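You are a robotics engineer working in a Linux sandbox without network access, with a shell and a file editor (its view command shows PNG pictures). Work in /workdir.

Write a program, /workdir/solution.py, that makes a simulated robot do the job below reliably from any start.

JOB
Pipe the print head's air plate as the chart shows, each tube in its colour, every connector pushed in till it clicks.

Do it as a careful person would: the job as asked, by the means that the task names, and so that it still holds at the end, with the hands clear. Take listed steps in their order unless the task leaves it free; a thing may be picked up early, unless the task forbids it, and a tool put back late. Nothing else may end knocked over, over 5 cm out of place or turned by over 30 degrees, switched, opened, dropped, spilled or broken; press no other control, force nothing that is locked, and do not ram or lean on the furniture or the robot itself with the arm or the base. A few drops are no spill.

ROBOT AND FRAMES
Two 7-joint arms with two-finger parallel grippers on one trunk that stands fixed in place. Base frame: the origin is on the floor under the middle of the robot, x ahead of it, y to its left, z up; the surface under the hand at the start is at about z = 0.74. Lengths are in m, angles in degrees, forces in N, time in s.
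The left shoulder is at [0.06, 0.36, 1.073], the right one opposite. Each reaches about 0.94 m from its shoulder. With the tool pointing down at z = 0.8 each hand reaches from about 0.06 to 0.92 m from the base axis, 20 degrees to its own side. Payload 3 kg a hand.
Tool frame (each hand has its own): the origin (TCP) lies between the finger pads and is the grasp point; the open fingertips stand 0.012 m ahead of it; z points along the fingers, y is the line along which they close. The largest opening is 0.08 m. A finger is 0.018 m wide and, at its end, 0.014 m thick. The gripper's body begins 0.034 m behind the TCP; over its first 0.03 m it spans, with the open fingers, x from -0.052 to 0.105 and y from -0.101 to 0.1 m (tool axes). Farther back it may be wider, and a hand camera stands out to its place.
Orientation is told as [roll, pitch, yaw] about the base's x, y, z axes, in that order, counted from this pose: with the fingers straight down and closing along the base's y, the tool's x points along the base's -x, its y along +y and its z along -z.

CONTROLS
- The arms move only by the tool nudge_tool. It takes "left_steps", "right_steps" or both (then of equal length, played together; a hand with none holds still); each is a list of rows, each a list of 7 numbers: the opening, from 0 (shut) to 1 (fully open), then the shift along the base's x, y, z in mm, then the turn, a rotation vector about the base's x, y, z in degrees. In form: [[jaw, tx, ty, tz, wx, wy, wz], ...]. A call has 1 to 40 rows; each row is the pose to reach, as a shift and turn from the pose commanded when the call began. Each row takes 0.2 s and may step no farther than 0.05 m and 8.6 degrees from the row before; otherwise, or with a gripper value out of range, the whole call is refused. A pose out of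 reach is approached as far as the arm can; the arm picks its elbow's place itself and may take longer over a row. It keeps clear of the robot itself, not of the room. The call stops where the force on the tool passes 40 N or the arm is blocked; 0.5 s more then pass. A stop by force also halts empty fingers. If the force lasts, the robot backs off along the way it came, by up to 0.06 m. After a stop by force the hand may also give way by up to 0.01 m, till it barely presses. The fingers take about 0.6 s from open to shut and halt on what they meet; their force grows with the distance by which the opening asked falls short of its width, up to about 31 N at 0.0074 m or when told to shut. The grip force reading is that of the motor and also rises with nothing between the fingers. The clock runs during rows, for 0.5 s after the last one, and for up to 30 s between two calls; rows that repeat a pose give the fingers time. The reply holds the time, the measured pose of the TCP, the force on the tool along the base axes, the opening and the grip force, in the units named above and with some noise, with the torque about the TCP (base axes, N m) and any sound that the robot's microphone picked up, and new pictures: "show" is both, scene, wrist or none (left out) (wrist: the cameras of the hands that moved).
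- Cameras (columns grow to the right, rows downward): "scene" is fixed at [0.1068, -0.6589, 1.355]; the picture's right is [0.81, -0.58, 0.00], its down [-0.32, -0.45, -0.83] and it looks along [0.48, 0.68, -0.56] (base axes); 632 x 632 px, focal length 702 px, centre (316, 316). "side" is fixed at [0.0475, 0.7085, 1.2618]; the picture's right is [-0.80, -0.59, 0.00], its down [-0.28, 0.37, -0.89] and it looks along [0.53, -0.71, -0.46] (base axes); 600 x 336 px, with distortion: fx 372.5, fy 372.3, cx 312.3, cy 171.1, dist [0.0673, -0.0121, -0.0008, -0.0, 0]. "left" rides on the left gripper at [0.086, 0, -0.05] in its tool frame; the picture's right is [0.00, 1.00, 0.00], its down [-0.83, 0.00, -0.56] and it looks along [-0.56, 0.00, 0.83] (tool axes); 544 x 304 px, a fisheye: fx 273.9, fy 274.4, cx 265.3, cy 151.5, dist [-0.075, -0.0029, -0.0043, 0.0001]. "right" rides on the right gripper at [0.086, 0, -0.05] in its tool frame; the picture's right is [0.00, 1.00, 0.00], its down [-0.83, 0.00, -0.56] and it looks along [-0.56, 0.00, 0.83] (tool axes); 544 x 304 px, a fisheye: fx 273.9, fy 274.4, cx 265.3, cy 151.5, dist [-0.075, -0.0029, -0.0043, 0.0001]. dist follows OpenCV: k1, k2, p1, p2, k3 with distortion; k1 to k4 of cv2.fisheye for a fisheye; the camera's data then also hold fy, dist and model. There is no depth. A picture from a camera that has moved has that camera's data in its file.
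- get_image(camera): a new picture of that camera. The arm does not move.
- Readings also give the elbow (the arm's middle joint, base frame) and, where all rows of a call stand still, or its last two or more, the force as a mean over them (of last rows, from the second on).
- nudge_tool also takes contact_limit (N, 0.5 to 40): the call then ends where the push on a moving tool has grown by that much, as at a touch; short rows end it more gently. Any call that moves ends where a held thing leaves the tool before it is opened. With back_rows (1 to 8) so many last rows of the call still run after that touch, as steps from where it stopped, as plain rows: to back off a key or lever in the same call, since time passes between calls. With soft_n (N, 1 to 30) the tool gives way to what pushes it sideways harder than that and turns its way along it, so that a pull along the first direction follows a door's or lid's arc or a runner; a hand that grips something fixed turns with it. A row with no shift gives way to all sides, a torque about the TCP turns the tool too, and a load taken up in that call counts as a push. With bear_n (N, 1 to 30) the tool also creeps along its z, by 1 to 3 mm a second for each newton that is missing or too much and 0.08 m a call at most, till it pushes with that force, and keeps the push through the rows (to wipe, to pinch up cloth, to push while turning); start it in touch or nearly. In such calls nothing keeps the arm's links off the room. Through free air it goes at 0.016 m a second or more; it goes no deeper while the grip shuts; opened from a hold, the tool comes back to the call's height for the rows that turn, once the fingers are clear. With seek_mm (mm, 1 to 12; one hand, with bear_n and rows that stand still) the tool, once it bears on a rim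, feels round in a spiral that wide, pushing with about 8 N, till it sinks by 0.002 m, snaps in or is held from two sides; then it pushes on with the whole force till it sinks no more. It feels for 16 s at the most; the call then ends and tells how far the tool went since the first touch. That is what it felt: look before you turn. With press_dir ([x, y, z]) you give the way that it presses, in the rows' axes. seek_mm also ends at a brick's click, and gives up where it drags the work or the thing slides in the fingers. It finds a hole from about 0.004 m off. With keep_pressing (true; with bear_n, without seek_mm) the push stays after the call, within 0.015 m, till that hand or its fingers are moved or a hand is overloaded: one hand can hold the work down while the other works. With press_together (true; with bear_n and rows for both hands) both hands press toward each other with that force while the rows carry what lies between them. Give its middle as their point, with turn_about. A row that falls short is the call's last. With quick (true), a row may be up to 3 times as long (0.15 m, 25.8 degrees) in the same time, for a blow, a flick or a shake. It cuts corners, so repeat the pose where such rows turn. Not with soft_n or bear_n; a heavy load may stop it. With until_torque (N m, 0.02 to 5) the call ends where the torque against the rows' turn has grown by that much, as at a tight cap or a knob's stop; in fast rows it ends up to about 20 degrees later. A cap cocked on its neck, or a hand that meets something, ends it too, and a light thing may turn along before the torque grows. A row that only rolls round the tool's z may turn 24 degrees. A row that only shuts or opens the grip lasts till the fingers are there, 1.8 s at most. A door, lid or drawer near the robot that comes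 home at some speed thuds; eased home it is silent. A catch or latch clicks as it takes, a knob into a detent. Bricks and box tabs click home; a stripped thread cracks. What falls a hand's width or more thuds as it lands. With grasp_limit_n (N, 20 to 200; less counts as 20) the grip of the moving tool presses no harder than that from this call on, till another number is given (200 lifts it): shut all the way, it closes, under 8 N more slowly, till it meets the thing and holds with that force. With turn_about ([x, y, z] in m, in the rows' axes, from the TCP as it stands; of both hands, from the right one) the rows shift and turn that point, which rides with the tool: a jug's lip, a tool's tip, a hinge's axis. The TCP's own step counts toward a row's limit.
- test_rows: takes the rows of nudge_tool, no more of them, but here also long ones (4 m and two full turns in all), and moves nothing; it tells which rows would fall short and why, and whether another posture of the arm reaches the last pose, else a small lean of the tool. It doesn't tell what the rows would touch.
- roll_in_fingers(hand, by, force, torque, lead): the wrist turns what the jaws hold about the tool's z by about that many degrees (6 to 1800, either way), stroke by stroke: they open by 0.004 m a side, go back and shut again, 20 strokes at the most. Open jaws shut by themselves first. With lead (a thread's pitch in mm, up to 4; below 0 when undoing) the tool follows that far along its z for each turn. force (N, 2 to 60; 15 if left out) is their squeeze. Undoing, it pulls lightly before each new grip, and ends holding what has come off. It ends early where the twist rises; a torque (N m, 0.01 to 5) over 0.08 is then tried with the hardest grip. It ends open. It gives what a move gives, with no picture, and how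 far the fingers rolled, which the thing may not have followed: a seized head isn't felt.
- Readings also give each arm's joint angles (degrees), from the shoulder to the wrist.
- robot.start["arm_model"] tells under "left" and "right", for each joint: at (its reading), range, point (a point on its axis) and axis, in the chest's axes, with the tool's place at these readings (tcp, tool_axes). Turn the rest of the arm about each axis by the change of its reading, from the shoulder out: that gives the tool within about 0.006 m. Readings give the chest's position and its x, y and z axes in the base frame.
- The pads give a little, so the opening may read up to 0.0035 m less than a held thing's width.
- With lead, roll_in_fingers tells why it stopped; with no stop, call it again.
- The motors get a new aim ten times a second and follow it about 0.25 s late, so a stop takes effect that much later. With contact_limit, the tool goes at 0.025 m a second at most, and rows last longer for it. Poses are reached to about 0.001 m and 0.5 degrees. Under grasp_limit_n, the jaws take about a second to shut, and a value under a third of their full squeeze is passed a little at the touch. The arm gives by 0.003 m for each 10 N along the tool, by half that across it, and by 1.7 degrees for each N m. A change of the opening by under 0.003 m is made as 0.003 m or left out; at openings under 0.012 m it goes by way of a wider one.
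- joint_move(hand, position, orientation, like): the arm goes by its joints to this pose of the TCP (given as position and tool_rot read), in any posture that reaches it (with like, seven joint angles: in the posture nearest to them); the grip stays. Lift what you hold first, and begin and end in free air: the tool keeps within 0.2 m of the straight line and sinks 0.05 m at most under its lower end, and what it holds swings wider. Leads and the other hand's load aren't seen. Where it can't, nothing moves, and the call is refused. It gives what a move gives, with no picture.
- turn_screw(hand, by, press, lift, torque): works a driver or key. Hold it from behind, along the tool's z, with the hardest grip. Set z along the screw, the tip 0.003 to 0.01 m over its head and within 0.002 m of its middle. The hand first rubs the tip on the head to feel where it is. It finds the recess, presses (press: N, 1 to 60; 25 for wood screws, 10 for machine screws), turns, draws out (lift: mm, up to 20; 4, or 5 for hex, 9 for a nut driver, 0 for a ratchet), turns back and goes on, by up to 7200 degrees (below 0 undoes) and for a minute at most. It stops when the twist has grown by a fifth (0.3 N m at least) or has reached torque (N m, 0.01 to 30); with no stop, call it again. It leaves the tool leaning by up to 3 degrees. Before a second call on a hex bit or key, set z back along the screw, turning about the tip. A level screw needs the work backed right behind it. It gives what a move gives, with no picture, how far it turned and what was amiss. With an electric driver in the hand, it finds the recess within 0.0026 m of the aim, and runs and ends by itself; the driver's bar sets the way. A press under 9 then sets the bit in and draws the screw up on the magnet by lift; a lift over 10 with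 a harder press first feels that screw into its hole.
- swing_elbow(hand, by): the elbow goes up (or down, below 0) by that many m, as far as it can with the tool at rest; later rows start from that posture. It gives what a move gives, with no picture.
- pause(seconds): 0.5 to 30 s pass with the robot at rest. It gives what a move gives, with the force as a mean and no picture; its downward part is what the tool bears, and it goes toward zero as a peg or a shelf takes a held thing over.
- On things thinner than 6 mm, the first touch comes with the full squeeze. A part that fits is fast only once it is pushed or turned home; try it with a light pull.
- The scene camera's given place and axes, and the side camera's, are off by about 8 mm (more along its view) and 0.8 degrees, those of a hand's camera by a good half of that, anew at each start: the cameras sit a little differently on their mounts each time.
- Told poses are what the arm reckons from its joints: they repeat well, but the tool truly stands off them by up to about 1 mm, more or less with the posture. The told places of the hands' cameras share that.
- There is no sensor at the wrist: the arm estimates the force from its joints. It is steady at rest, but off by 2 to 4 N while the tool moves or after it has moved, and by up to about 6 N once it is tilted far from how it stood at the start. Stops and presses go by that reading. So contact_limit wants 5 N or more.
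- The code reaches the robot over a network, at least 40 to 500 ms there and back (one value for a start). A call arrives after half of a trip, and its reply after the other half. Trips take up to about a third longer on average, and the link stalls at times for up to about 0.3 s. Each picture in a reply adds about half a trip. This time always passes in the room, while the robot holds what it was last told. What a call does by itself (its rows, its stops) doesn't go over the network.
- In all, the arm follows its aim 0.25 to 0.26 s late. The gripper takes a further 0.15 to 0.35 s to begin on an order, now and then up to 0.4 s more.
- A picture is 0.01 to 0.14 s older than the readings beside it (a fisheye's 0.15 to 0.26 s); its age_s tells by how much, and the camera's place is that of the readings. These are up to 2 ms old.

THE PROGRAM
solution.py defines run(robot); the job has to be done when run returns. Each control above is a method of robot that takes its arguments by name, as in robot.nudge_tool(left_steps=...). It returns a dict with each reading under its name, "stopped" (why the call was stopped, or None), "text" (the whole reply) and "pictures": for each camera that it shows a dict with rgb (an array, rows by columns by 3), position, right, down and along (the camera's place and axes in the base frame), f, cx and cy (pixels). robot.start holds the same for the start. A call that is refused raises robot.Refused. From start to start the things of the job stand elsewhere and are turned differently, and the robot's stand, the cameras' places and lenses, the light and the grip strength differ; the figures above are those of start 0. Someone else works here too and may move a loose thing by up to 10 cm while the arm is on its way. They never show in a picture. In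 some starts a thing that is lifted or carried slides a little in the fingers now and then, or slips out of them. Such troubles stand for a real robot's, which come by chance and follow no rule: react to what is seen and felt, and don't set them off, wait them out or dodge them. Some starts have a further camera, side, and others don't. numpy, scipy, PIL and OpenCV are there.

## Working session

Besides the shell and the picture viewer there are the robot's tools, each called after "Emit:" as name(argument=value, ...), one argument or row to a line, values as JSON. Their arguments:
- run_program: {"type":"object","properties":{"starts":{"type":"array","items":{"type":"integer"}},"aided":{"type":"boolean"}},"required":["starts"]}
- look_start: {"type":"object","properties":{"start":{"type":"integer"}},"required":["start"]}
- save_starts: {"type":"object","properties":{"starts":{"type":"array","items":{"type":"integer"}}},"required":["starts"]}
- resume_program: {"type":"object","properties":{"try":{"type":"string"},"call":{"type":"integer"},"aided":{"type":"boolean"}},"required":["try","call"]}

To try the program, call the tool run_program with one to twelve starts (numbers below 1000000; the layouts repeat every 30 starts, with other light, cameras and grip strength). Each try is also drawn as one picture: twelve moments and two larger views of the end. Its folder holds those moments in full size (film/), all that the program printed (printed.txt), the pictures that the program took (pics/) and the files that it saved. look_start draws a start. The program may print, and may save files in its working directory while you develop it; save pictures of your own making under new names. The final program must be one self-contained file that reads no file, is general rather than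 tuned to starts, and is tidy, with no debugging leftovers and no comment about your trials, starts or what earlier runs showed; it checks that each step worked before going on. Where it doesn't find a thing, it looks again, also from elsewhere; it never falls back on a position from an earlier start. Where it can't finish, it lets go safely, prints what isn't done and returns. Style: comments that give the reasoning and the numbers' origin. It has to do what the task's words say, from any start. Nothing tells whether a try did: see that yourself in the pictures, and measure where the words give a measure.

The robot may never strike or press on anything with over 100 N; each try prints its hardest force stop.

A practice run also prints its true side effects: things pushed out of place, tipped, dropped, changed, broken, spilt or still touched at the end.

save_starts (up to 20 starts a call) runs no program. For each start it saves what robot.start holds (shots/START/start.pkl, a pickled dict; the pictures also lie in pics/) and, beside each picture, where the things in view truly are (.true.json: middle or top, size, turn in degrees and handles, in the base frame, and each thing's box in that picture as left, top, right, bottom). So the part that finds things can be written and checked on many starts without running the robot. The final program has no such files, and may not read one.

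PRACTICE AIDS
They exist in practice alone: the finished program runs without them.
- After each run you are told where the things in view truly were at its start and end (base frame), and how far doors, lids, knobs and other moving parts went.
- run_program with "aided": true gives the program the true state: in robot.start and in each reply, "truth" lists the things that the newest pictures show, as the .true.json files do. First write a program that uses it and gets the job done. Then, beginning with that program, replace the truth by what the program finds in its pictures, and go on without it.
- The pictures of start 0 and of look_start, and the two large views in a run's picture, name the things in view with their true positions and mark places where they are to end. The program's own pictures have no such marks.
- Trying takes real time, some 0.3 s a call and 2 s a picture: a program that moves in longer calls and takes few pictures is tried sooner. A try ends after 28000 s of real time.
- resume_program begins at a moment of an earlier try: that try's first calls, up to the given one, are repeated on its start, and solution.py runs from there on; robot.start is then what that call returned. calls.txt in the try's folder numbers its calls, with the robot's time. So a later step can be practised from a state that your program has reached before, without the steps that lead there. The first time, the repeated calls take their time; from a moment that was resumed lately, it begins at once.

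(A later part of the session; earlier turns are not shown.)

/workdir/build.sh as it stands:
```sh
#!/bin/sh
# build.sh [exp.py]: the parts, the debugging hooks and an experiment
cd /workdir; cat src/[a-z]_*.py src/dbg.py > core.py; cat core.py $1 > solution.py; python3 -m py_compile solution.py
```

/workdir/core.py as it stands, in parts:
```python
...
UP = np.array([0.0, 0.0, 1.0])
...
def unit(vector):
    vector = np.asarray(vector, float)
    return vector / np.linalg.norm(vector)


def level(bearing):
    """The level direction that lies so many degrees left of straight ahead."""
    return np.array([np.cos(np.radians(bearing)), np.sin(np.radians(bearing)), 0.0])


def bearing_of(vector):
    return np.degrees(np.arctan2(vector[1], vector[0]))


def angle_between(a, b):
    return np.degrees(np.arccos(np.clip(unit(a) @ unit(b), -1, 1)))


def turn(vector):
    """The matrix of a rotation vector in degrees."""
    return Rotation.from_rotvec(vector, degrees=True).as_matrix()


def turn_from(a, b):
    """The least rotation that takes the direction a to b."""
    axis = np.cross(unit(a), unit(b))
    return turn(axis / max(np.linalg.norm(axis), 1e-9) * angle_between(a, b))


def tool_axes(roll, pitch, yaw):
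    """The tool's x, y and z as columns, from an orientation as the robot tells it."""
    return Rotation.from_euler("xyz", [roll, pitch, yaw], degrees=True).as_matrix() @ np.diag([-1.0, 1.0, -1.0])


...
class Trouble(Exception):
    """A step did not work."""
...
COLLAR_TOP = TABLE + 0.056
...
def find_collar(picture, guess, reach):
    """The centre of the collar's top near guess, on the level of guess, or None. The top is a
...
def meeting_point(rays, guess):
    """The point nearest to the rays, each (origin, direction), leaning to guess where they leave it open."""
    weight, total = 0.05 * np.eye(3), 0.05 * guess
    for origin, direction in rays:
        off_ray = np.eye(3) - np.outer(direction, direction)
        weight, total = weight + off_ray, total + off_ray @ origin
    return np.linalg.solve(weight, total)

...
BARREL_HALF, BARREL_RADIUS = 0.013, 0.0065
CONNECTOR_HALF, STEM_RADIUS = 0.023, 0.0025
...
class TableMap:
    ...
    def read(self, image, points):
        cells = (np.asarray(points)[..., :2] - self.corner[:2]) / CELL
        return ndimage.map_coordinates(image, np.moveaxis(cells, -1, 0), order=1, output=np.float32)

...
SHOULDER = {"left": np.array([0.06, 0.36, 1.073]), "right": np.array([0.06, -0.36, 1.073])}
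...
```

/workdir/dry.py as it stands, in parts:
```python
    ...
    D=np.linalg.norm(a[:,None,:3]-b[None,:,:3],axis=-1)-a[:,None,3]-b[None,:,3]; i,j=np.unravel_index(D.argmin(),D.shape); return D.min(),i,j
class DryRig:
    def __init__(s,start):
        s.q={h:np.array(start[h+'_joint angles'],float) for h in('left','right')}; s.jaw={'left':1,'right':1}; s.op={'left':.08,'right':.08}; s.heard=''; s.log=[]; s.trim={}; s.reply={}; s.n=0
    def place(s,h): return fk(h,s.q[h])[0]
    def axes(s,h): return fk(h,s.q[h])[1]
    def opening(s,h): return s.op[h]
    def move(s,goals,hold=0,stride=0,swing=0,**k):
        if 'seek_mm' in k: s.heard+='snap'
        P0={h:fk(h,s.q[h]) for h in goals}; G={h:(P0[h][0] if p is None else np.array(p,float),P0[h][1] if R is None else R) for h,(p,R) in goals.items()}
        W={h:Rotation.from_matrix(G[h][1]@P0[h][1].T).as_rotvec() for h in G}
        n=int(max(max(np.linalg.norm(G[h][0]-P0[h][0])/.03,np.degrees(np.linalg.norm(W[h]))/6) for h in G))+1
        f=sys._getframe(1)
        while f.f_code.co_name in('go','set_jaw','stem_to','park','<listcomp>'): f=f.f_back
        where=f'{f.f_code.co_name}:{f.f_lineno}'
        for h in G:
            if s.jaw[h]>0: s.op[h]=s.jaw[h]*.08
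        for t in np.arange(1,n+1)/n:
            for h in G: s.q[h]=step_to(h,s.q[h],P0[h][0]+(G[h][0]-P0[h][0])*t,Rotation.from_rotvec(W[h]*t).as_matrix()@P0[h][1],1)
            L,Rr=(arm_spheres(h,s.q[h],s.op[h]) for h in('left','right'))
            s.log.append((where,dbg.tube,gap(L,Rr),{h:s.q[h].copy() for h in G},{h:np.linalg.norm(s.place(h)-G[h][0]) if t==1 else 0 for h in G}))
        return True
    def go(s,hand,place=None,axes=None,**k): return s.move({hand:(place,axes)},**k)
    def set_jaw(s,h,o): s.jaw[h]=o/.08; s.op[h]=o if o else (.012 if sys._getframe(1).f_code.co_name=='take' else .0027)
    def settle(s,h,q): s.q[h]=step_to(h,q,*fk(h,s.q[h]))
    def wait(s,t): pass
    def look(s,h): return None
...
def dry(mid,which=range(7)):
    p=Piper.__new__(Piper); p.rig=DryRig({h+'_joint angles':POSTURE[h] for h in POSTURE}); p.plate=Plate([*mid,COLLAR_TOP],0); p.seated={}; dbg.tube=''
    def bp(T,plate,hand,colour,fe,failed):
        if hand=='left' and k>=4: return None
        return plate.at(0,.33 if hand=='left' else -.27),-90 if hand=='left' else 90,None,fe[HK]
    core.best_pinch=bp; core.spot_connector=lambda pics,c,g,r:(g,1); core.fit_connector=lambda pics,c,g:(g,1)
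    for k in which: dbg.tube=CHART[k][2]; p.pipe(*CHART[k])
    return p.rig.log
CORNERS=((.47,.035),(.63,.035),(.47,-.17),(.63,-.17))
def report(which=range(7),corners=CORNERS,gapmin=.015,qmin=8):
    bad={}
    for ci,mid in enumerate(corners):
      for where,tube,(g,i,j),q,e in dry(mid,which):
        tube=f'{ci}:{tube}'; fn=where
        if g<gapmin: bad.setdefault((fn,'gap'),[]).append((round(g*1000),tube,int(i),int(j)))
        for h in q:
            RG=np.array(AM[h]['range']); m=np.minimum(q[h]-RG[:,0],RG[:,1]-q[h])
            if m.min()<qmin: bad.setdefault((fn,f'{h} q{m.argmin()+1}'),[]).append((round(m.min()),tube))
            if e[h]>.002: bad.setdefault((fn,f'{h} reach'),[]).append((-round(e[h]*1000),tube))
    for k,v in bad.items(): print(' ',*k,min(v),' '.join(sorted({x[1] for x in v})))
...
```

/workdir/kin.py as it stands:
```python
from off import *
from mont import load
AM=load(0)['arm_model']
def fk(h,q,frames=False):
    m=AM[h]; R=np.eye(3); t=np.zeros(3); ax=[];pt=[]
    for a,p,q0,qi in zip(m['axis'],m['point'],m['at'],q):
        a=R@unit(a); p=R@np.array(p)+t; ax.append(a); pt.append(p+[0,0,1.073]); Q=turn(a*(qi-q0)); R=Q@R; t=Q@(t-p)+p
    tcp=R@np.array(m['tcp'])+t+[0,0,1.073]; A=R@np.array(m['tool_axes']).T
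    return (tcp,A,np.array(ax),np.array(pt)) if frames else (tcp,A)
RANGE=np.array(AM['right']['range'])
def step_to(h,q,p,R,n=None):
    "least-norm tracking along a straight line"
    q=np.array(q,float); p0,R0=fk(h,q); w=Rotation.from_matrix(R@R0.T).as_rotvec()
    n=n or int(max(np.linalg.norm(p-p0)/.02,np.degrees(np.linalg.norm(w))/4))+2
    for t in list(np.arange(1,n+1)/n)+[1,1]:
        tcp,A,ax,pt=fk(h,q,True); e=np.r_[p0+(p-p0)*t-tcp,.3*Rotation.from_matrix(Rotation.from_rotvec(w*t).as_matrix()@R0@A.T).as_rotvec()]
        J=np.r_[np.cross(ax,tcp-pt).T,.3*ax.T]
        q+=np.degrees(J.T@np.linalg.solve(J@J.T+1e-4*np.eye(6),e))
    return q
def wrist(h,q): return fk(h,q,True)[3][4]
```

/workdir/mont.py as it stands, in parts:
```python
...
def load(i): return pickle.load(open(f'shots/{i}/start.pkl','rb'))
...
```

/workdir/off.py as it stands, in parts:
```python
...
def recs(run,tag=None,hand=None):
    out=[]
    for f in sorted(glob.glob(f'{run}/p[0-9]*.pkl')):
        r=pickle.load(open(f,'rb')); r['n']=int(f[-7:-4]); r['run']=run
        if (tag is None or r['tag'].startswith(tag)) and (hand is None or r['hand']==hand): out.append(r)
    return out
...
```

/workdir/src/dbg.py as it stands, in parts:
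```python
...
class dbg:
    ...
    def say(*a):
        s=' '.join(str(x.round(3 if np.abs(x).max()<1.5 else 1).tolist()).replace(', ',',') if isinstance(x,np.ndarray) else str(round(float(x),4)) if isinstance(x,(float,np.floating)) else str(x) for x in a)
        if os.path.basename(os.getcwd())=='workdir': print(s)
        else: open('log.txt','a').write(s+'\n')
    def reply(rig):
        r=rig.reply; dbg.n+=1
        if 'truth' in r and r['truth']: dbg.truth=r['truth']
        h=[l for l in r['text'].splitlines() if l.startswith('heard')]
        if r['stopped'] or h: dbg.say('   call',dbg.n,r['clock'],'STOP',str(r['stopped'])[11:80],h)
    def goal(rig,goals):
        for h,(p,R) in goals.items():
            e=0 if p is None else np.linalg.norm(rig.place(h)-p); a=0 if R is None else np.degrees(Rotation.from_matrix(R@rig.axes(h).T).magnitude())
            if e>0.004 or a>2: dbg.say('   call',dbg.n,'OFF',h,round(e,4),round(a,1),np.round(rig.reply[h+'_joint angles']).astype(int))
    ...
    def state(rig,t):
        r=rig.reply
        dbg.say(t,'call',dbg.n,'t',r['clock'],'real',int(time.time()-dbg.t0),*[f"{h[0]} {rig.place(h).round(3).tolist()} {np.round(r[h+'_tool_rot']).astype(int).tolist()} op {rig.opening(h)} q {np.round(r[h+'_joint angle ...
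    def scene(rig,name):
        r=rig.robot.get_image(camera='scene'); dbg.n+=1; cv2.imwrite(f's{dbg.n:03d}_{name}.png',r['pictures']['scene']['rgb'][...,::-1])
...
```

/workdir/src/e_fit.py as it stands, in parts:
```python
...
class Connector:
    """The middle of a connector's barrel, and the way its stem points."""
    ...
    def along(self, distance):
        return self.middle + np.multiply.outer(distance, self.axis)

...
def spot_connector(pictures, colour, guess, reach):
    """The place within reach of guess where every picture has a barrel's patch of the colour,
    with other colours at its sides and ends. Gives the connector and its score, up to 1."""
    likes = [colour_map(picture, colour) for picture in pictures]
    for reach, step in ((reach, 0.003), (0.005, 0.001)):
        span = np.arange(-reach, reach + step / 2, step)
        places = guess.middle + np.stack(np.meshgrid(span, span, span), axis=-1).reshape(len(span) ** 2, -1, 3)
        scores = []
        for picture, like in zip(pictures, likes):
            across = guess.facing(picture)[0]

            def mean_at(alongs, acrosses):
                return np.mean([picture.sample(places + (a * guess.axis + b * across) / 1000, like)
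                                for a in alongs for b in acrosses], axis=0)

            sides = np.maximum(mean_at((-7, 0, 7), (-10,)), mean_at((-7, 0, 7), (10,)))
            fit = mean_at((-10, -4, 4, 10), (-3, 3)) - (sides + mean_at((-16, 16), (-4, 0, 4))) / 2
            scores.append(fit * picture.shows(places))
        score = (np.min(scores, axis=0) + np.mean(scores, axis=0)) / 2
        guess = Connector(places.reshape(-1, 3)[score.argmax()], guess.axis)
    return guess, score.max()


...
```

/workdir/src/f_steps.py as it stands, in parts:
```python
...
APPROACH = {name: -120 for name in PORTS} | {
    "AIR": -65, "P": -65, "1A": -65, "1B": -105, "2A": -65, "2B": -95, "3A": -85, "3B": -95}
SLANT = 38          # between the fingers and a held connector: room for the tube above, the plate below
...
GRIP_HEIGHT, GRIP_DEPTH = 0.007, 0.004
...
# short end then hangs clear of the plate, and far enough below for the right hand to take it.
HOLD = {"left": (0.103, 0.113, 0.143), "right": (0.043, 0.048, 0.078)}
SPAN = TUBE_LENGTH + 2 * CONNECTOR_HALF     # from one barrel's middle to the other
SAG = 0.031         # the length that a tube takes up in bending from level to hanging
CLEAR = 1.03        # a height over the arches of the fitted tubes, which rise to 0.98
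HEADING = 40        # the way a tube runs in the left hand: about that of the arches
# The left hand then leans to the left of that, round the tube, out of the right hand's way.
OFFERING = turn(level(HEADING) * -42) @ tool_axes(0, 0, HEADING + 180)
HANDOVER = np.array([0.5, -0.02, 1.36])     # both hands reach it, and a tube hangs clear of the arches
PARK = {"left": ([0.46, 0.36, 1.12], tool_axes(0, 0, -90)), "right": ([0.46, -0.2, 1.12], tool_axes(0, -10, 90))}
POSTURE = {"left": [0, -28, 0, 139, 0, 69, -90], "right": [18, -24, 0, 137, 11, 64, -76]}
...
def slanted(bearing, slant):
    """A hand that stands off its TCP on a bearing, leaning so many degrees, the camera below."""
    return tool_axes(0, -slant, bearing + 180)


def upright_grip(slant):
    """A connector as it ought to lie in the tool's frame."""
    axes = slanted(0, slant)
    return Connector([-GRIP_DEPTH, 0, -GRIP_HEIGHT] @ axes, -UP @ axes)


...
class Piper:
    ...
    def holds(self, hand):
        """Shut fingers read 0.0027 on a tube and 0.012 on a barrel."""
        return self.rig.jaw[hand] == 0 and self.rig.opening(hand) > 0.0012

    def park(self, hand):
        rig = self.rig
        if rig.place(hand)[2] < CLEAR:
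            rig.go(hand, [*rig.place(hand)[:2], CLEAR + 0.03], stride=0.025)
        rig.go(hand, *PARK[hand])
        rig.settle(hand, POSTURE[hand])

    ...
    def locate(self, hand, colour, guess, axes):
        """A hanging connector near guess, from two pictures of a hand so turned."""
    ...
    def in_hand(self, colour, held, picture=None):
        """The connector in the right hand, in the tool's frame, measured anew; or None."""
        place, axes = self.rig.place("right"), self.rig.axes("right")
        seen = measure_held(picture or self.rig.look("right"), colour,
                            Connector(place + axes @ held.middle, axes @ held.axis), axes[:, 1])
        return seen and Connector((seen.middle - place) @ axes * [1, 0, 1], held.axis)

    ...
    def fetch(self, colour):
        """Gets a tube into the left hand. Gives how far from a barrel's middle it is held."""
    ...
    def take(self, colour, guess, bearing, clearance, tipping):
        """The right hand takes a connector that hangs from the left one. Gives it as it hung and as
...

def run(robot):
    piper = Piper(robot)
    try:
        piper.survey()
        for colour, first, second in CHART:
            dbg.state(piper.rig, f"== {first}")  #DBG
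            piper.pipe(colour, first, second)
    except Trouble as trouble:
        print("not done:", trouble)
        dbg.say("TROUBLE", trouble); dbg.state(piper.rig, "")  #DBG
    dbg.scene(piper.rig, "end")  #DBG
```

Emit:
resume_program(
  try="021_start4",
  call=70,
)

```text
start 4: the program ran to its end; ended at 121 s after 3 calls; force stops 0; side effects: air tube black is still touched; picture: runs/022_start4/film.png
truly, at the start (base frame, m): black air tube middle [0.376, 0.266, 0.743]; black tube connector middle [0.381, 0.162, 0.746], turned 137.0 degrees; black tube connector middle [0.419, 0.171, 0.746], turned -177.0 degrees; green air tube middle [0.819, 0.228, 0.743]; green tube connector middle [0.742, 0.158, 0.746], turned -18.0 degrees; green tube connector middle [0.774, 0.134, 0.746], turned 133.0 degrees; orange air tube middle [0.632, 0.258, 0.743]; orange tube connector middle [0.583, 0.165, 0.746], turned 11.0 degrees; orange tube connector middle [0.622, 0.154, 0.746], turned 11.0 degrees; green air tube middle [0.398, -0.439, 0.743]; green tube connector middle [0.378, -0.337, 0.746], turned 29.0 degrees; green tube connector middle [0.418, -0.337, 0.746], turned 169.0 degrees; orange air tube middle [0.588, -0.502, 0.743]; orange tube connector middle [0.523, -0.42, 0.746], turned 131.0 degrees; orange tube connector middle [0.558, -0.402, 0.746], turned 46.0 degrees; green air tube middle [0.53, 0.28, 0.743]
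truly, at the end (base frame, m): black air tube middle [0.502, -0.018, 0.949]; black tube connector middle [0.504, -0.005, 0.81], turned 123.0 degrees; black tube connector middle [0.449, -0.059, 0.917], turned 124.0 degrees; green air tube middle [0.819, 0.228, 0.743]; green tube connector middle [0.742, 0.158, 0.746], turned -18.0 degrees; green tube connector middle [0.774, 0.134, 0.746], turned 133.0 degrees; orange air tube middle [0.632, 0.258, 0.743]; orange tube connector middle [0.583, 0.165, 0.746], turned 11.0 degrees; orange tube connector middle [0.622, 0.154, 0.746], turned 11.0 degrees; green air tube middle [0.398, -0.439, 0.743]; green tube connector middle [0.378, -0.337, 0.746], turned 29.0 degrees; green tube connector middle [0.418, -0.337, 0.746], turned 169.0 degrees; orange air tube middle [0.588, -0.502, 0.743]; orange tube connector middle [0.523, -0.42, 0.746], turned 131.0 degrees; orange tube connector middle [0.558, -0.402, 0.746], turned 46.0 degrees; green air tube middle [0.53, 0.28, 0.743]
[0.4569, -0.1106, 0.9217] [-7.5, -0.7, 35.2, 146.5, 58.4, 34.4, -124.4] [67.7, 1.4, -16.6, 136.8, 74.3, -0.5, -163.3]
right hand would fall short: row 4 (row 4: the arm would meet the other arm; short by 0.004 m and 0.0 degrees; another posture of the arm reaches the last pose)
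clock: 120.3
left_position: [0.4814, -0.0235, 1.0189]
left_tool_rot: [42.0, 0.1, -140.1]
left_ft_force: [1.5, 0.2, -0.3]
left_ft_torque: [0.03, 0.09, -0.14]
left_opening: 0.0025
left_grasp_force: 30.1
left_joint angles: [67.7, 1.4, -16.6, 136.8, 74.3, -0.5, -163.3]
left_elbow: [0.1151, 0.289, 1.3868]
right_position: [0.4501, -0.0746, 0.9217]
right_tool_rot: [-5.5, -30.9, 104.0]
right_ft_force: [1.6, 1.2, -0.1]
right_ft_torque: [-0.16, 0.0, -0.01]
right_opening: 0.0481
right_grasp_force: 0.1
right_joint angles: [-4.8, 1.4, 37.5, 144.9, 58.4, 31.2, -120.4]
right_elbow: [0.1369, -0.316, 1.387]
right hand out of reach, approached as far as the arm can: row 4 (row 4: the arm would meet the other arm; short by 0.004 m and 0.0 degrees)
right joints allow a turn about the tool's z of: [240.0, -80.0]
chest position: [0.0, 0.0001, 1.073]
chest axes: [[1.0, 0.0, 0.0], [0.0, 1.0, 0.0], [0.0, 0.0, 1.0]]
```

```bash
cd /workdir && cat > t27.py <<'E'
from dry import *
def parts(h,q):
    tcp,A,ax,pt=fk(h,q,True); w=pt[4]; fl=tcp-A[:,2]*.21
    return {'upper':(pt[0],pt[3]),'fore':(pt[3],w),'wrist':(w,fl),'l7':(fl,tcp-A[:,2]*.11),'body':(tcp-A[:,2]*.07-A[:,1]*.08,tcp-A[:,2]*.07+A[:,1]*.08),'fing':(tcp-A[:,2]*.04,tcp),'cam':(tcp+A@[0.03,0,-.1],tcp+A@[.1,0,-.06])}
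t=np.linspace(0,1,30)[:,None]
def sd(a,b): return np.linalg.norm((a[0]+t*(a[1]-a[0]))[:,None]-(b[0]+t*(b[1]-b[0]))[None],axis=-1).min()
for run,n in (('021_start4',73),('021_start1',73),('021_start1',144),('021_start2',79),('021_start2',163),('021_start2',233),('021_start2',263),('020_start0',71),('020_start1',139),('020_start1',71),('020_start2',71),('020_start0',208)):
    r=pickle.load(open(f'runs/{run}/p{n:03d}.pkl','rb'))['reply']
    L,R=(parts(h,r[h+'_joint angles']) for h in('left','right'))
    if n==73 and run[-1]=='4': keys=sorted(((a,b) for a in L for b in R),key=lambda k:sd(L[k[0]],R[k[1]]))[:34]; keys=[k for k in keys if 'cam' not in k and k[0]!='fing'][:13]; print(keys)
    print(run,n,[round(sd(L[a],R[b])*1000) for a,b in keys],np.round(r['left_joint angles']).astype(int),np.round(r['right_joint angles']).astype(int))
E
python3 t27.py
```

```text
[('body', 'l7'), ('body', 'body'), ('body', 'wrist'), ('body', 'fing'), ('body', 'fore'), ('l7', 'l7'), ('l7', 'body'), ('l7', 'fing'), ('l7', 'wrist'), ('l7', 'fore'), ('fore', 'fore'), ('fore', 'wrist'), ('wrist', 'fore')]
021_start4 73 [145, 147, 155, 157, 172, 186, 187, 194, 202, 202, 214, 214, 214] [  68    1  -17  137   74    0 -163] [  -5    1   38  145   58   31 -120]
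021_start1 73 [135, 137, 146, 144, 161, 175, 175, 182, 193, 193, 245, 245, 239] [  91   -7  -37  150   41   -8 -130] [  -6   -7   44  150   68   36 -121]
021_start1 144 [139, 141, 151, 149, 196, 180, 180, 187, 214, 229, 244, 244, 244] [  42    8   -5  127   67   10 -166] [-22  28  54 126  21  25 -94]
021_start2 79 [136, 138, 149, 144, 167, 177, 176, 182, 200, 200, 263, 263, 250] [  79  -14  -34  158   22   -9 -120] [  14    0   29  145   67   30 -117]
021_start2 163 [136, 140, 147, 147, 192, 178, 178, 185, 211, 226, 233, 233, 233] [  46    4  -13  131   72   13 -174] [ -2  25  39 120  29  28 -95]
021_start2 233 [140, 140, 154, 147, 182, 180, 179, 185, 211, 215, 229, 229, 229] [  31    9    8  127   64    7 -163] [  -3   18   32  125   42   34 -109]
021_start2 263 [131, 129, 149, 136, 181, 172, 169, 174, 209, 214, 226, 226, 226] [  31    9    8  127   64    7 -163] [ -11   19   42  126   39   31 -107]
020_start0 71 [119, 126, 130, 136, 186, 162, 165, 174, 194, 218, 230, 230, 230] [  66  -18  -31  153   59    3 -165] [ 18  15  29 128  37  24 -89]
020_start1 139 [129, 133, 142, 140, 181, 172, 172, 178, 206, 215, 229, 229, 229] [  28    7   10  128   64    8 -164] [  -7   20   39  123   33   32 -100]
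020_start1 71 [126, 130, 141, 137, 163, 169, 168, 174, 196, 197, 222, 222, 222] [  73   -5  -16  145   66   -6 -152] [  12   -7   25  150   61   36 -115]
020_start2 71 [138, 135, 157, 140, 171, 179, 174, 177, 207, 207, 236, 236, 236] [  81  -13  -29  153   59   -7 -151] [  17   -2   25  146   70   34 -119]
020_start0 208 [127, 131, 143, 138, 193, 171, 170, 175, 210, 232, 244, 244, 244] [  17    6    9  126   62   18 -170] [  5  31  33 104  23  37 -86]
```

View /workdir/runs/022_start4/s.png

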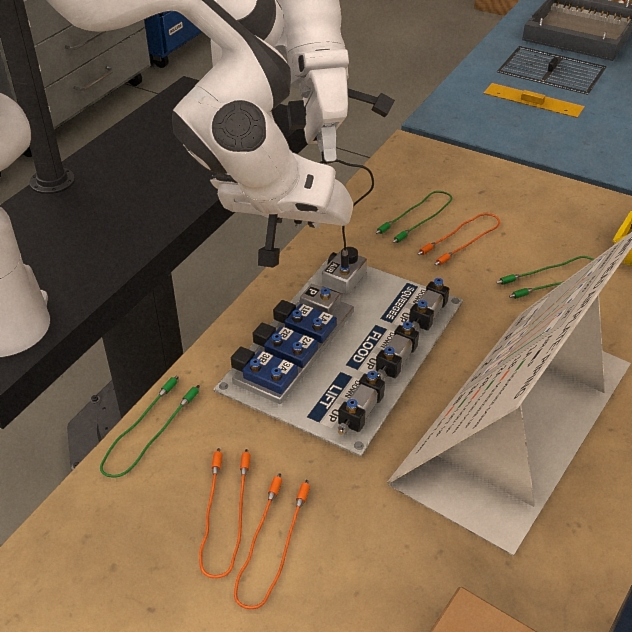

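```bash
cd /workdir && python3 - <<'E'
s=open('dry.py').read()
s=s.replace("class DryRig:","""_t=np.linspace(0,1,16)[:,None]
def fore(q):
    a,b=(fk(h,q[h],True)[3] for h in('left','right'))
    return np.linalg.norm((a[3]+_t*(a[4]-a[3]))[:,None]-(b[3]+_t*(b[4]-b[3]))[None],axis=-1).min()
class DryRig:""")
s=s.replace("for h in G}))\n        return True","for h in G},fore(s.q)))\n        return True")
s=s.replace("for where,tube,(g,i,j),q,e in dry","for where,tube,(g,i,j),q,e,ff in dry")
s=s.replace("        for h in q:\n            RG","        if ff<foremin: bad.setdefault((fn,'fore'),[]).append((round(ff*1000),tube))\n        for h in q:\n            RG")
s=s.replace("gapmin=.015,qmin=8)","gapmin=.015,qmin=8,foremin=.235)")
open('dry.py','w').write(s)
E
./build.sh; time python3 -c "
import dry
dry.report((0,1,4,6),gapmin=.010,qmin=5,foremin=.25)"; grep -n "" core.py | sed -n '/def take(self, colour/,/raise Trouble("the connector was missed/p' | cut -c1-60 | head -20
```

```text
  plug:911 fore (200, '2:1A') 0:2B 0:3A 0:P 1:2B 1:3A 2:1A 3:1A 3:2B
  plug:912 fore (200, '2:1A') 0:2B 0:3A 0:P 1:2B 1:3A 2:1A 3:1A 3:2B
  withdraw:934 fore (217, '0:2B') 0:2B 0:3A 0:P 2:1A
  take:839 fore (210, '0:2B') 0:1A 0:2B 0:P 1:1A 1:2B 1:3A 1:P 2:1A 3:1A 3:P
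  pipe:962 fore (225, '0:2B') 0:1A 0:2B 0:P 1:1A 1:2B 1:P 2:1A
  plug:894 fore (227, '0:2B') 0:2B 0:3A 2:1A
  plug:901 fore (224, '0:2B') 0:2B 0:3A 2:1A
  plug:906 fore (210, '0:2B') 0:2B 0:3A 1:3A 2:1A 3:1A
  plug:907 fore (204, '2:1A') 0:2B 0:3A 1:2B 1:3A 2:1A 3:1A
  withdraw:933 fore (208, '0:2B') 0:2B 0:3A 1:2B 1:3A 2:1A 3:1A
  locate:718 right q4 (1, '2:P') 2:P
  plug:894 right q4 (1, '2:2B') 2:2B
  plug:901 right q4 (5, '2:2B') 2:2B
825:    def take(self, colour, guess, bearing, clearance, ti
826:        """The right hand takes a connector that hangs f
827:        it lies in the tool's frame; the tube, bearing o
828:        rig, rise = self.rig, 0.0
829:        for _ in range(4):
830:            hanging = self.locate("right", colour, guess
831:            # The box on the gripper's back, 34 mm wide,
832:            # and off centre, so that the tube passes be
833:            aside = level(bearing + 90)
834:            way = -np.sign((rig.place("left") - hanging.
835:            axes = turn_from(-UP, hanging.axis) @ turn(l
836:            place = hanging.along(0.001 - GRIP_HEIGHT - 
837:            rig.jaw["right"] = 0.6
838:            rig.go("right", place + level(bearing) * 0.0
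839:            rig.go("right", place, axes, stride=0.01, ho
840:            rig.set_jaw("right", 0)
841:            dbg.tag = "held"  #DBG
842:            held = 0.009 < rig.opening("right") < 0.014 
843:            dbg.held(rig, held)  #DBG
844:            if held and abs(held.middle @ held.axis - GR
real	0m7.942s
user	0m8.092s
sys	0m0.052s
```

```bash
cd /workdir && cat > t28.py <<'E'
from dry import *
import dry as D
o=[]
for run in ('020_start0','020_start1','020_start2','021_start1','021_start2','021_start3','021_start4'):
    for r in recs('runs/'+run):
        q={h:r['reply'][h+'_joint angles'] for h in('left','right')}; o.append((round(fore(q)*1000),run[2:],r['n'],r['tag']))
print(sorted(o)[:8])
for mid,k in (((.47,-.17),1),((.47,.035),4),((.63,.035),4)):
    fq=[]; f0=D.fore; D.fore=lambda q:(fq.append({h:v.copy() for h,v in q.items()}),f0(q))[1]
    log=dry(mid,[k]); D.fore=f0
    for fn in ('plug','take'):
        i=min((l[-1],i) for i,l in enumerate(log) if l[0].startswith(fn))[1]
        print(mid,k,log[i][0],round(log[i][-1],3))
        for h in fq[i]: t,A,ax,pt=fk(h,fq[i][h],True); print('   ',h,'elbow',pt[3].round(2),'wrist',pt[4].round(2),'tcp',t.round(2),fq[i][h].round())
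E
python3 t28.py
```

```text
[(214, '1_start4', 73, 'held'), (222, '0_start1', 71, 'held'), (226, '1_start2', 243, 'held'), (226, '1_start2', 263, 'held'), (227, '1_start2', 253, 'held'), (229, '0_start1', 139, 'held'), (229, '1_start2', 233, 'held'), (230, '0_start0', 71, 'held')]
(0.47, -0.17) 1 plug:912 0.2
    left elbow [0.15 0.3  1.38] wrist [0.41 0.09 1.16] tcp [0.57 0.03 1.02] [  30.    5.    8.  131.   70.    8. -170.]
    right elbow [ 0.24 -0.23  1.31] wrist [ 0.45 -0.06  1.03] tcp [ 0.55 -0.01  0.83] [  32.   29.    6.  120.  116.   13. -136.]
(0.47, -0.17) 1 take:839 0.214
    left elbow [0.14 0.28 1.38] wrist [0.36 0.05 1.16] tcp [ 0.53 -0.03  1.03] [  37.    5.   10.  132.   60.    2. -153.]
    right elbow [ 0.15 -0.31  1.38] wrist [ 0.42 -0.16  1.13] tcp [ 0.49 -0.06  0.94] [  28.    4.    2.  137.   51.   37. -114.]
(0.47, 0.035) 4 plug:911 0.201
    left elbow [0.14 0.3  1.38] wrist [0.41 0.11 1.16] tcp [0.57 0.05 1.02] [  32.    4.    4.  132.   72.   10. -173.]
    right elbow [ 0.25 -0.23  1.3 ] wrist [ 0.45 -0.04  1.03] tcp [0.55 0.   0.83] [  29.   31.   12.  117.  117.   10. -137.]
(0.47, 0.035) 4 take:839 0.21
    left elbow [0.13 0.29 1.38] wrist [0.36 0.06 1.16] tcp [ 0.53 -0.01  1.03] [  38.    3.    7.  134.   65.    3. -158.]
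    right elbow [ 0.16 -0.3   1.38] wrist [ 0.41 -0.14  1.13] tcp [ 0.49 -0.05  0.94] [  23.    5.    9.  136.   51.   36. -111.]
(0.63, 0.035) 4 plug:911 0.244
    left elbow [0.25 0.28 1.33] wrist [0.56 0.12 1.15] tcp [0.73 0.05 1.02] [  22.   24.    4.  105.   51.   19. -160.]
    right elbow [ 0.32 -0.25  1.23] wrist [ 0.57 -0.06  0.99] tcp [0.71 0.   0.83] [ 18.  46.  16.  96.  64.  11. -95.]
(0.63, 0.035) 4 take:839 0.226
    left elbow [0.23 0.26 1.34] wrist [0.52 0.07 1.15] tcp [ 0.69 -0.01  1.03] [  29.   22.    4.  108.   48.   14. -151.]
    right elbow [ 0.26 -0.29  1.32] wrist [ 0.57 -0.15  1.13] tcp [ 0.65 -0.05  0.94] [  16.   26.    8.  105.   38.   46. -106.]
```

```bash
cd /workdir && python3 - <<'E'
s=open('src/f_steps.py').read()
def rep(a,b,c=1):
    global s
    assert s.count(a)>=1,a
    s=s.replace(a,b)
rep('HOLD = {"left": (0.103, 0.113, 0.143)','HOLD = {"left": (0.113, 0.118, 0.133)')
rep('''OFFERING = turn(level(HEADING) * -42) @ tool_axes(0, 0, HEADING + 180)
''','''OFFERING = turn(level(HEADING) * -42) @ tool_axes(0, 0, HEADING + 180)
LEAN_AWAY = turn(level(HEADING) * -10)
''')
i=s.index('    def take(self, colour'); j=s.index('def run(robot)')
s=s[:i]+'''    def take(self, colour, guess, bearing, clearance, rise, tipping):
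        """The right hand takes a connector that hangs from the left one. Gives it as it hung and as
        it lies in the tool's frame; the tube, bearing on the hand, tips it by tipping degrees."""
        rig = self.rig
        for _ in range(4):
            hanging = self.locate("right", colour, guess, slanted(bearing, 25))
            guess = Connector(hanging.middle, guess.axis)
            # The box on the gripper's back, 34 mm wide, would push the tube away. The hand comes rolled
            # and off centre, so that the tube passes beside the box; shutting lines the barrel up.
            aside = level(bearing + 90)
            way = -np.sign((rig.place("left") - hanging.middle) @ aside)
            axes = turn_from(-UP, hanging.axis) @ turn(level(bearing) * -15 * way) @ slanted(bearing, SLANT)
            place = hanging.along(-GRIP_HEIGHT - rise) + level(bearing) * GRIP_DEPTH + aside * clearance * way
            rig.jaw["right"] = 0.6
            rig.go("right", place + level(bearing) * 0.05, axes)
            rig.go("right", place, axes, stride=0.01, hold=3)
            if np.linalg.norm(rig.place("right") - place) > 0.003:
                # The robot keeps its wrists 0.22 m apart.
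                rig.go("right", place + level(bearing) * 0.05, stride=0.015)
                rig.go("left", axes=LEAN_AWAY @ rig.axes("left"), swing=3)
                continue
            rig.set_jaw("right", 0)
            dbg.tag = "held"  #DBG
            held = self.holds_barrel() and self.in_hand(colour, upright_grip(SLANT + tipping))
            dbg.held(rig, held)  #DBG
            if held and abs(held.middle @ held.axis - GRIP_HEIGHT) < 0.004:
                return hanging, held
            rise += GRIP_HEIGHT - held.middle @ held.axis if held else 0
            rig.set_jaw("right", 0.048)
            rig.go("right", place + level(bearing) * 0.05, stride=0.015)
        raise Trouble("the connector was missed")

    def push(self, depth):
        """Pushes straight down by depth, with up to 28 N. The arm gives 3 mm for each 10 N, so the aim
        lies that much deeper, and is taken back afterwards."""
        rig = self.rig
        aim = rig.place("right") - UP * (depth + 0.009)
        if rig.go("right", aim, stride=0.001, contact_limit=28, hold=2):
            rig.go("right", 2 * rig.place("right") - aim, stride=0.003, contact_limit=40)

    def press_home(self, held, port, axes):
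        """Pushes on a connector whose stem is in the port, till it clicks."""
        rig = self.rig
        self.push((self.stem(held) - port)[2] + SEAT)
        dbg.held(rig, held, port)  #DBG
        if "snap" not in rig.heard:
            # The barrel slides in the fingers. The port holds the stem, so they can let go of it
            # and bear on its shoulder, with the corners that lie 15 mm below the TCP.
            rig.set_jaw("right", 0.018)
            rig.go("right", port + UP * (2 * BARREL_HALF + 0.022), axes, stride=0.004, hold=2, contact_limit=10)
            rig.set_jaw("right", 0.009)
            self.push(0.008)
            dbg.tag = "shoulder"; rig.look("right"); dbg.state(rig, "  shoulder " + rig.heard)  #DBG
            if "snap" not in rig.heard:
                raise Trouble("a connector does not click")

    def stem(self, held):
        """Where the tip of the right hand's connector is."""
        return self.rig.place("right") + self.rig.axes("right") @ held.along(CONNECTOR_HALF)

    def plug(self, name, colour, held, escort=None):
        """Plugs the held connector into a port. The left hand keeps the offset escort from the stem."""
        rig, bearing, port = self.rig, APPROACH[name], self.plate.port(name)
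        axes, aim = slanted(bearing, angle_between(held.axis, UP)), np.zeros(3)

        def stem_to(tip, **options):
            goals = {"right": (tip - axes @ held.along(CONNECTOR_HALF), axes)}
            if escort is not None:
                goals["left"] = tip + escort, OFFERING
            rig.move(goals, **options)

        # The second end stays on a leash of 0.33 m, so it goes no higher than it has to.
        stem_to(port + UP * (0.2 if escort is not None else 0.13), stride=0.025)
        # The arm's errors change with its posture, so the port is measured again in this one.
        dbg.tag = "port"  #DBG
        rays = []
        for side in (0.035, -0.035):
            stem_to(port + UP * 0.08 + level(bearing + 90) * side, stride=0.02, hold=2)
            picture = rig.look("right")
            held = self.in_hand(colour, held, picture) or held
            collar = find_collar(picture, port, 0.006)
            if collar is not None:
                rays.append((picture.eye, unit(collar - picture.eye)))
        dbg.say("  port", name, len(rays), (meeting_point(rays, port) - port) * 1000)  #DBG
        port = meeting_point(rays, port)
        stem_to(port + UP * 0.06, stride=0.02)
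        for attempt in range(5):
            if not self.holds_barrel():
                raise Trouble("the connector slipped out")
            stem_to(port + aim + UP * 0.018, stride=0.01)
            stem_to(port + aim + UP * 0.002, stride=0.004, contact_limit=8, hold=2)
            rig.heard = ""
            dbg.held(rig, held, port)  #DBG
            if escort is not None:
                rig.go("left", port - UP * 0.005 + escort)
            rig.go("right", hold=4, bear_n=22, seek_mm=4, press_dir=[0, 0, -1])
            dbg.held(rig, held, port)  #DBG
            tip = self.stem(held) - port
            if "snap" in rig.heard:
                break
            dbg.tag = "stuck"; rig.look("right")  #DBG
            if tip[2] > -0.0025:
                aim = level(bearing) * 0.003 * (-1) ** (attempt + 1)
            elif np.linalg.norm(tip[:2]) > 0.0035:
                # A stem that has slid off the collar stands 9.5 mm from its middle, on the side where it was off.
                aim = aim - unit(tip * [1, 1, 0]) * 0.003
            else:
                self.press_home(held, port, axes)
                break
            rig.go("right", rig.place("right") + UP * 0.035, stride=0.003, hold=2, contact_limit=30)
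            dbg.tag = "held"  #DBG
            held = self.in_hand(colour, held) or held
        else:
            raise Trouble(f"the stem did not find {name}")
        self.seated[name] = port
        self.withdraw(bearing)

    def withdraw(self, bearing):
        """The right hand lets go of a connector at a port and leaves on a bearing."""
        rig = self.rig
        rig.set_jaw("right", 0.022)
        rig.go("right", rig.place("right") + level(bearing) * 0.04 + UP * 0.02, stride=0.005, contact_limit=10)
        rig.go("right", rig.place("right") + [0, -0.03, 0.06], slanted(-85, 25), stride=0.02)

    def lay_aside(self, first, second):
        """Leans a finished arch to the left with the gripper's body. At the next cylinder port the
        hand comes down on that arch, and an upright one may then buckle to the right, over the work."""
        rig, far, near = self.rig, self.plate.port(first), self.plate.port(second)
        bearing = min(bearing_of(far - near) - 90, -60)
        # At that height the fingertips pass 25 mm over the fitted connectors.
        middle, axes = (far + near) / 2 + UP * 0.075, slanted(bearing, 0)
        rig.go("right", middle + level(bearing) * 0.11 + UP * 0.02, axes, stride=0.025)
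        dbg.tag = "arch"; rig.look("right")  #DBG
        rig.go("right", middle - level(bearing) * 0.04, stride=0.015)
        dbg.scene(rig, "comb")  #DBG
        rig.go("right", middle + level(bearing) * 0.09, stride=0.025)

    def pipe(self, colour, first, second):
        rig = self.rig
        from_end = self.fetch(colour)
        # The first end is offered beside the plate, high enough for the right hand to pass over the arches.
        below = Connector([0.48, min(self.plate.middle[1] + 0.27, 0.25), CLEAR], [-0.04, 0, -1])
        station = below.middle - level(HEADING) * 0.035 + UP * (SPAN - from_end - SAG)
        rig.go("left", [*rig.place("left")[:2], station[2]], PARK["left"][1], stride=0.025)
        rig.move({"left": (station, OFFERING), "right": (below.middle + [0.07, -0.22, 0.06], slanted(-60, 25))}, stride=0.025)
        rig.wait(1.5)       # the swing dies down in about 2 s
        hanging, held = self.take(colour, below, -60, 0.007, -0.001, -1)
        drop = rig.place("left")[2] - hanging.middle[2]
        # The left arm reaches from 0.5 to 0.885 m so turned; beyond that the tube has to slant.
        port = self.plate.port(first)
        distance = np.linalg.norm((port - SHOULDER["left"])[:2])
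        inwards = level(135) * max(distance - np.clip(distance, 0.5, 0.885), -0.06)
        # It goes along on the left, clear of the right wrist, with some slack in the tube.
        self.plug(first, colour, held, level(65) * 0.05 + inwards + UP * (drop - 0.005))
        # The second end is offered to the right of the last arch. It hangs 48 mm out and 14 degrees aslant.
        outwards = level(HEADING + 180)
        place = port + outwards * 0.03 + inwards + UP * (drop + 0.001)
        guess = Connector(place + outwards * 0.047 - UP * (SPAN - drop - 0.052), outwards * 0.25 - UP)
        rig.go("right", guess.middle + level(-80) * 0.12 + UP * 0.03, slanted(-80, 25))
        rig.go("left", place, LEAN_AWAY @ OFFERING, stride=0.015)
        rig.wait(1.5)
        hanging, held = self.take(colour, guess, -80, 0.002, 0.002, 3)
        rig.set_jaw("left", 0.03)
        rig.go("left", place - rig.axes("left")[:, 2] * 0.03, stride=0.02)
        rig.go("left", place + level(115) * 0.13 + UP * 0.1, turn(level(HEADING) * 25) @ OFFERING)
        self.park("left")
        self.plug(second, colour, held)
        if colour != "black":
            self.lay_aside(first, second)
        self.park("right")
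        dbg.tag = "done"; rig.look("right")  #DBG


'''+s[j:]
rep('''    def park(self, hand):''','''    def holds_barrel(self):
        return self.holds("right") and 0.011 < self.rig.opening("right") < 0.0135

    def park(self, hand):''')
rep('''SAG = 0.031 ''','''SEAT = 0.01         # how deep a stem goes in
SAG = 0.037 ''')
open('src/f_steps.py','w').write(s)
s=open('src/e_fit.py').read()
rep('''        score = (np.min(scores, axis=0) + np.mean(scores, axis=0)) / 2
''','''        # Connectors that are already in their ports don't count.
        score = (np.min(scores, axis=0) + np.mean(scores, axis=0)) / 2 * (places[..., 2] > COLLAR_TOP + 0.06)
''')
open('src/e_fit.py','w').write(s)
s=open('src/dbg.py').read()
rep("""        if r['stopped'] or h: dbg.say('   call',dbg.n,r['clock'],'STOP',str(r['stopped'])[11:80],h)
""","""        if r['stopped'] or h: dbg.say('   call',dbg.n,r['clock'],'STOP',str(r['stopped'])[11:80],h)
        for l in r['text'].splitlines():
            if 'out of reach' in l: dbg.say('   call',dbg.n,'SHORT',l[:5],l[l.find('('):][:110])
""")
open('src/dbg.py','w').write(s)
s=open('dry.py').read()
s=s.replace("'set_jaw','stem_to'","'set_jaw','stem_to'")
open('dry.py','w').write(s)
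E
./build.sh; python3 -c "
import dry
dry.report((0,1,4,6),gapmin=.010,qmin=5,foremin=.215)"; python3 -c "
import pickle,numpy as np
p=pickle.load(open('plates.pkl','rb')); print(type(p)); 
for i,x in (p.items() if isinstance(p,dict) else enumerate(p)): print(i,np.round(np.ravel(x[0] if not np.isscalar(x[0]) else x)[:2],2),end='; ')"
```

```text
  pipe:990 left q6 (-2, '0:P') 0:P
  pipe:994 left q6 (-1, '0:P') 0:P
  pipe:995 left q7 (-133, '2:P') 0:P 2:P
  pipe:995 left q6 (-35, '0:P') 0:P
  pipe:996 left q6 (-49, '0:P') 0:P
  pipe:990 left q7 (-86, '2:P') 0:1A 0:2B 1:P 2:1A 2:P 3:P
  pipe:994 left q7 (-97, '2:P') 0:1A 0:2B 1:P 2:1A 2:P 3:P
  plug:920 fore (198, '2:1A') 0:2B 2:1A
  plug:921 fore (192, '2:1A') 0:2B 2:1A
  plug:925 fore (188, '2:1A') 0:2B 0:3A 2:1A
  plug:926 fore (188, '2:1A') 0:2B 0:3A 2:1A
  withdraw:952 fore (196, '0:2B') 0:2B 2:1A
  withdraw:953 fore (212, '0:2B') 0:2B 2:1A
  take:846 fore (191, '3:P') 0:2B 1:2B 2:1A 3:P
  locate:724 right q4 (-1, '2:P') 2:P
  pipe:996 left q7 (-96, '2:P') 2:P
  plug:908 right q4 (1, '2:2B') 2:2B
  plug:916 right q4 (5, '2:2B') 2:2B
  plug:925 gap (10, '2:3A', 35, 54) 2:3A
  plug:926 gap (10, '2:3A', 35, 54) 2:3A
  pipe:994 fore (212, '3:P') 3:P
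<class 'dict'>
0 [0.57 0.03]; 1 [ 0.52 -0.12]; 2 [ 0.54 -0.08]; 3 [0.63 0.03]; 4 [ 0.56 -0.1 ]; 5 [ 0.63 -0.01]; 6 [ 0.48 -0.05]; 7 [ 0.63 -0.16]; 8 [ 0.47 -0.09]; 9 [ 0.52 -0.13]; 10 [0.58 0.03]; 11 [0.6  0.04]; 12 [ 0.54 -0.11]; 13 [ 0.47 -0.08]; 14 [ 0.57 -0.08]; 15 [ 0.46 -0.08]; 16 [ 0.58 -0.11]; 17 [ 0.47 -0.11]; 18 [ 0.56 -0.11]; 19 [ 0.51 -0.16]; 20 [0.62 0.03]; 21 [ 0.52 -0.04]; 22 [ 0.59 -0.18]; 23 [ 0.61 -0.02]; 24 [ 0.63 -0.03]; 25 [ 0.47 -0.01]; 26 [ 0.57 -0.07]; 27 [ 0.53 -0.17]; 28 [ 0.54 -0.07]; 29 [ 0.57 -0.16]; 
```

```bash
cd /workdir && sed -i 's/rig.go("left", place, LEAN_AWAY @ OFFERING, stride=0.015)/rig.go("left", place, OFFERING, stride=0.015)/' src/f_steps.py && ./build.sh && cat > t29.py <<'E'
import dry,core
from dry import *
for H,L in ((40,42),(30,42),(20,42),(20,50),(10,45)):
    core.HEADING=H; core.OFFERING=turn(level(H)*-L)@tool_axes(0,0,H+180); print('==',H,L)
    dry.report((0,1,4,6),corners=((.47,-.01),(.63,.035),(.47,-.12),(.63,-.17)),gapmin=.010,qmin=5,foremin=.225)
E
python3 t29.py | cut -c1-100 | grep -v "plug:9\(16\|08\|20\|25\)\|withdraw"
```

```text
== 40 42Traceback (most recent call last):
  File "/workdir/t29.py", line 5, in <module>
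    dry.report((0,1,4,6),corners=((.47,-.01),(.63,.035),(.47,-.12),(.63,-.17)),gapmin=.010,qmin=5,foremin=.225)
    ^^^^^^^^^^
AttributeError: 'function' object has no attribute 'report'
```

```bash
cd /workdir && sed -i 's/    dry.report/    report/' t29.py && python3 t29.py | cut -c1-100 | grep -v "plug:9\(16\|08\|20\|25\)\|withdraw"
```

```text
== 40 42
  plug:926 fore (187, '0:2B') 0:2B 0:P 2:1A
  take:846 fore (198, '2:P') 0:1A 0:2B 0:P 1:2B 1:P 2:1A 2:P
  pipe:994 fore (195, '2:P') 0:P 2:1A 2:P
  plug:921 fore (192, '0:2B') 0:2B 2:1A
  locate:724 right q4 (4, '2:P') 2:P
  pipe:995 fore (222, '2:P') 2:P
  pipe:995 left q7 (-28, '2:P') 2:P
  pipe:996 left q6 (-46, '2:P') 2:P
== 30 42
  take:846 fore (209, '2:P') 0:2B 0:P 2:1A 2:P 3:P
  plug:921 fore (210, '0:2B') 0:2B 0:3A 2:1A 2:2B
  plug:926 fore (206, '0:2B') 0:2B 0:3A 2:1A 2:2B
  locate:724 right q4 (4, '2:P') 2:P
== 20 42
  pipe:994 gap (8, '0:2B', 0, 50) 0:2B 0:P 1:1A 1:P 2:1A 2:P 3:P
  plug:926 fore (223, '2:2B') 0:2B 0:3A 2:2B
  locate:724 right q4 (4, '2:P') 2:P
  take:846 fore (224, '2:P') 2:P
  plug:921 left q4 (-19, '3:3A') 3:3A
  pipe:990 left q4 (-19, '3:3A') 3:3A
  pipe:994 left q4 (-25, '3:3A') 3:3A
  pipe:995 left q4 (-31, '3:3A') 3:3A
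  pipe:996 left q4 (-92, '3:3A') 3:3A
== 20 50
  plug:921 left q7 (1, '2:P') 0:1A 0:P 1:P 2:P
  pipe:990 left q7 (-3, '2:P') 0:1A 0:P 1:P 2:1A 2:P
  plug:921 fore (223, '0:3A') 0:3A 2:2B 2:3A
  plug:926 fore (220, '0:3A') 0:3A 2:2B 2:3A
  locate:724 right q4 (4, '2:P') 2:P
  take:846 fore (223, '2:P') 2:2B 2:P
== 10 45
  plug:921 left q7 (4, '0:1A') 0:1A 1:P
  pipe:990 left q7 (4, '1:P') 0:1A 1:P
  pipe:994 gap (7, '0:2B', 0, 50) 0:2B 0:3A 1:1A 2:1A 2:2B 2:P 3:P
  plug:903 left reach (-3, '3:3A') 3:3A
```

```bash
cd /workdir && sed -i 's/^HEADING = 40 /HEADING = 25 /; s/np.clip(distance, 0.5, 0.885)/np.clip(distance, 0.5, 0.87)/; s/0.5 to 0.885 m/0.5 to 0.87 m/; s/rig.set_jaw("left", 0.03)/rig.set_jaw("left", 0.02)/' src/f_steps.py && ./build.sh && python3 -c "
import dry
dry.report((0,1,4,6),corners=((.47,-.01),(.63,.035),(.47,-.12),(.63,-.17)),gapmin=.010,qmin=5,foremin=.21)"
```

```text
  locate:724 right q4 (4, '2:P') 2:P
  plug:908 right q4 (3, '2:2B') 2:2B
```

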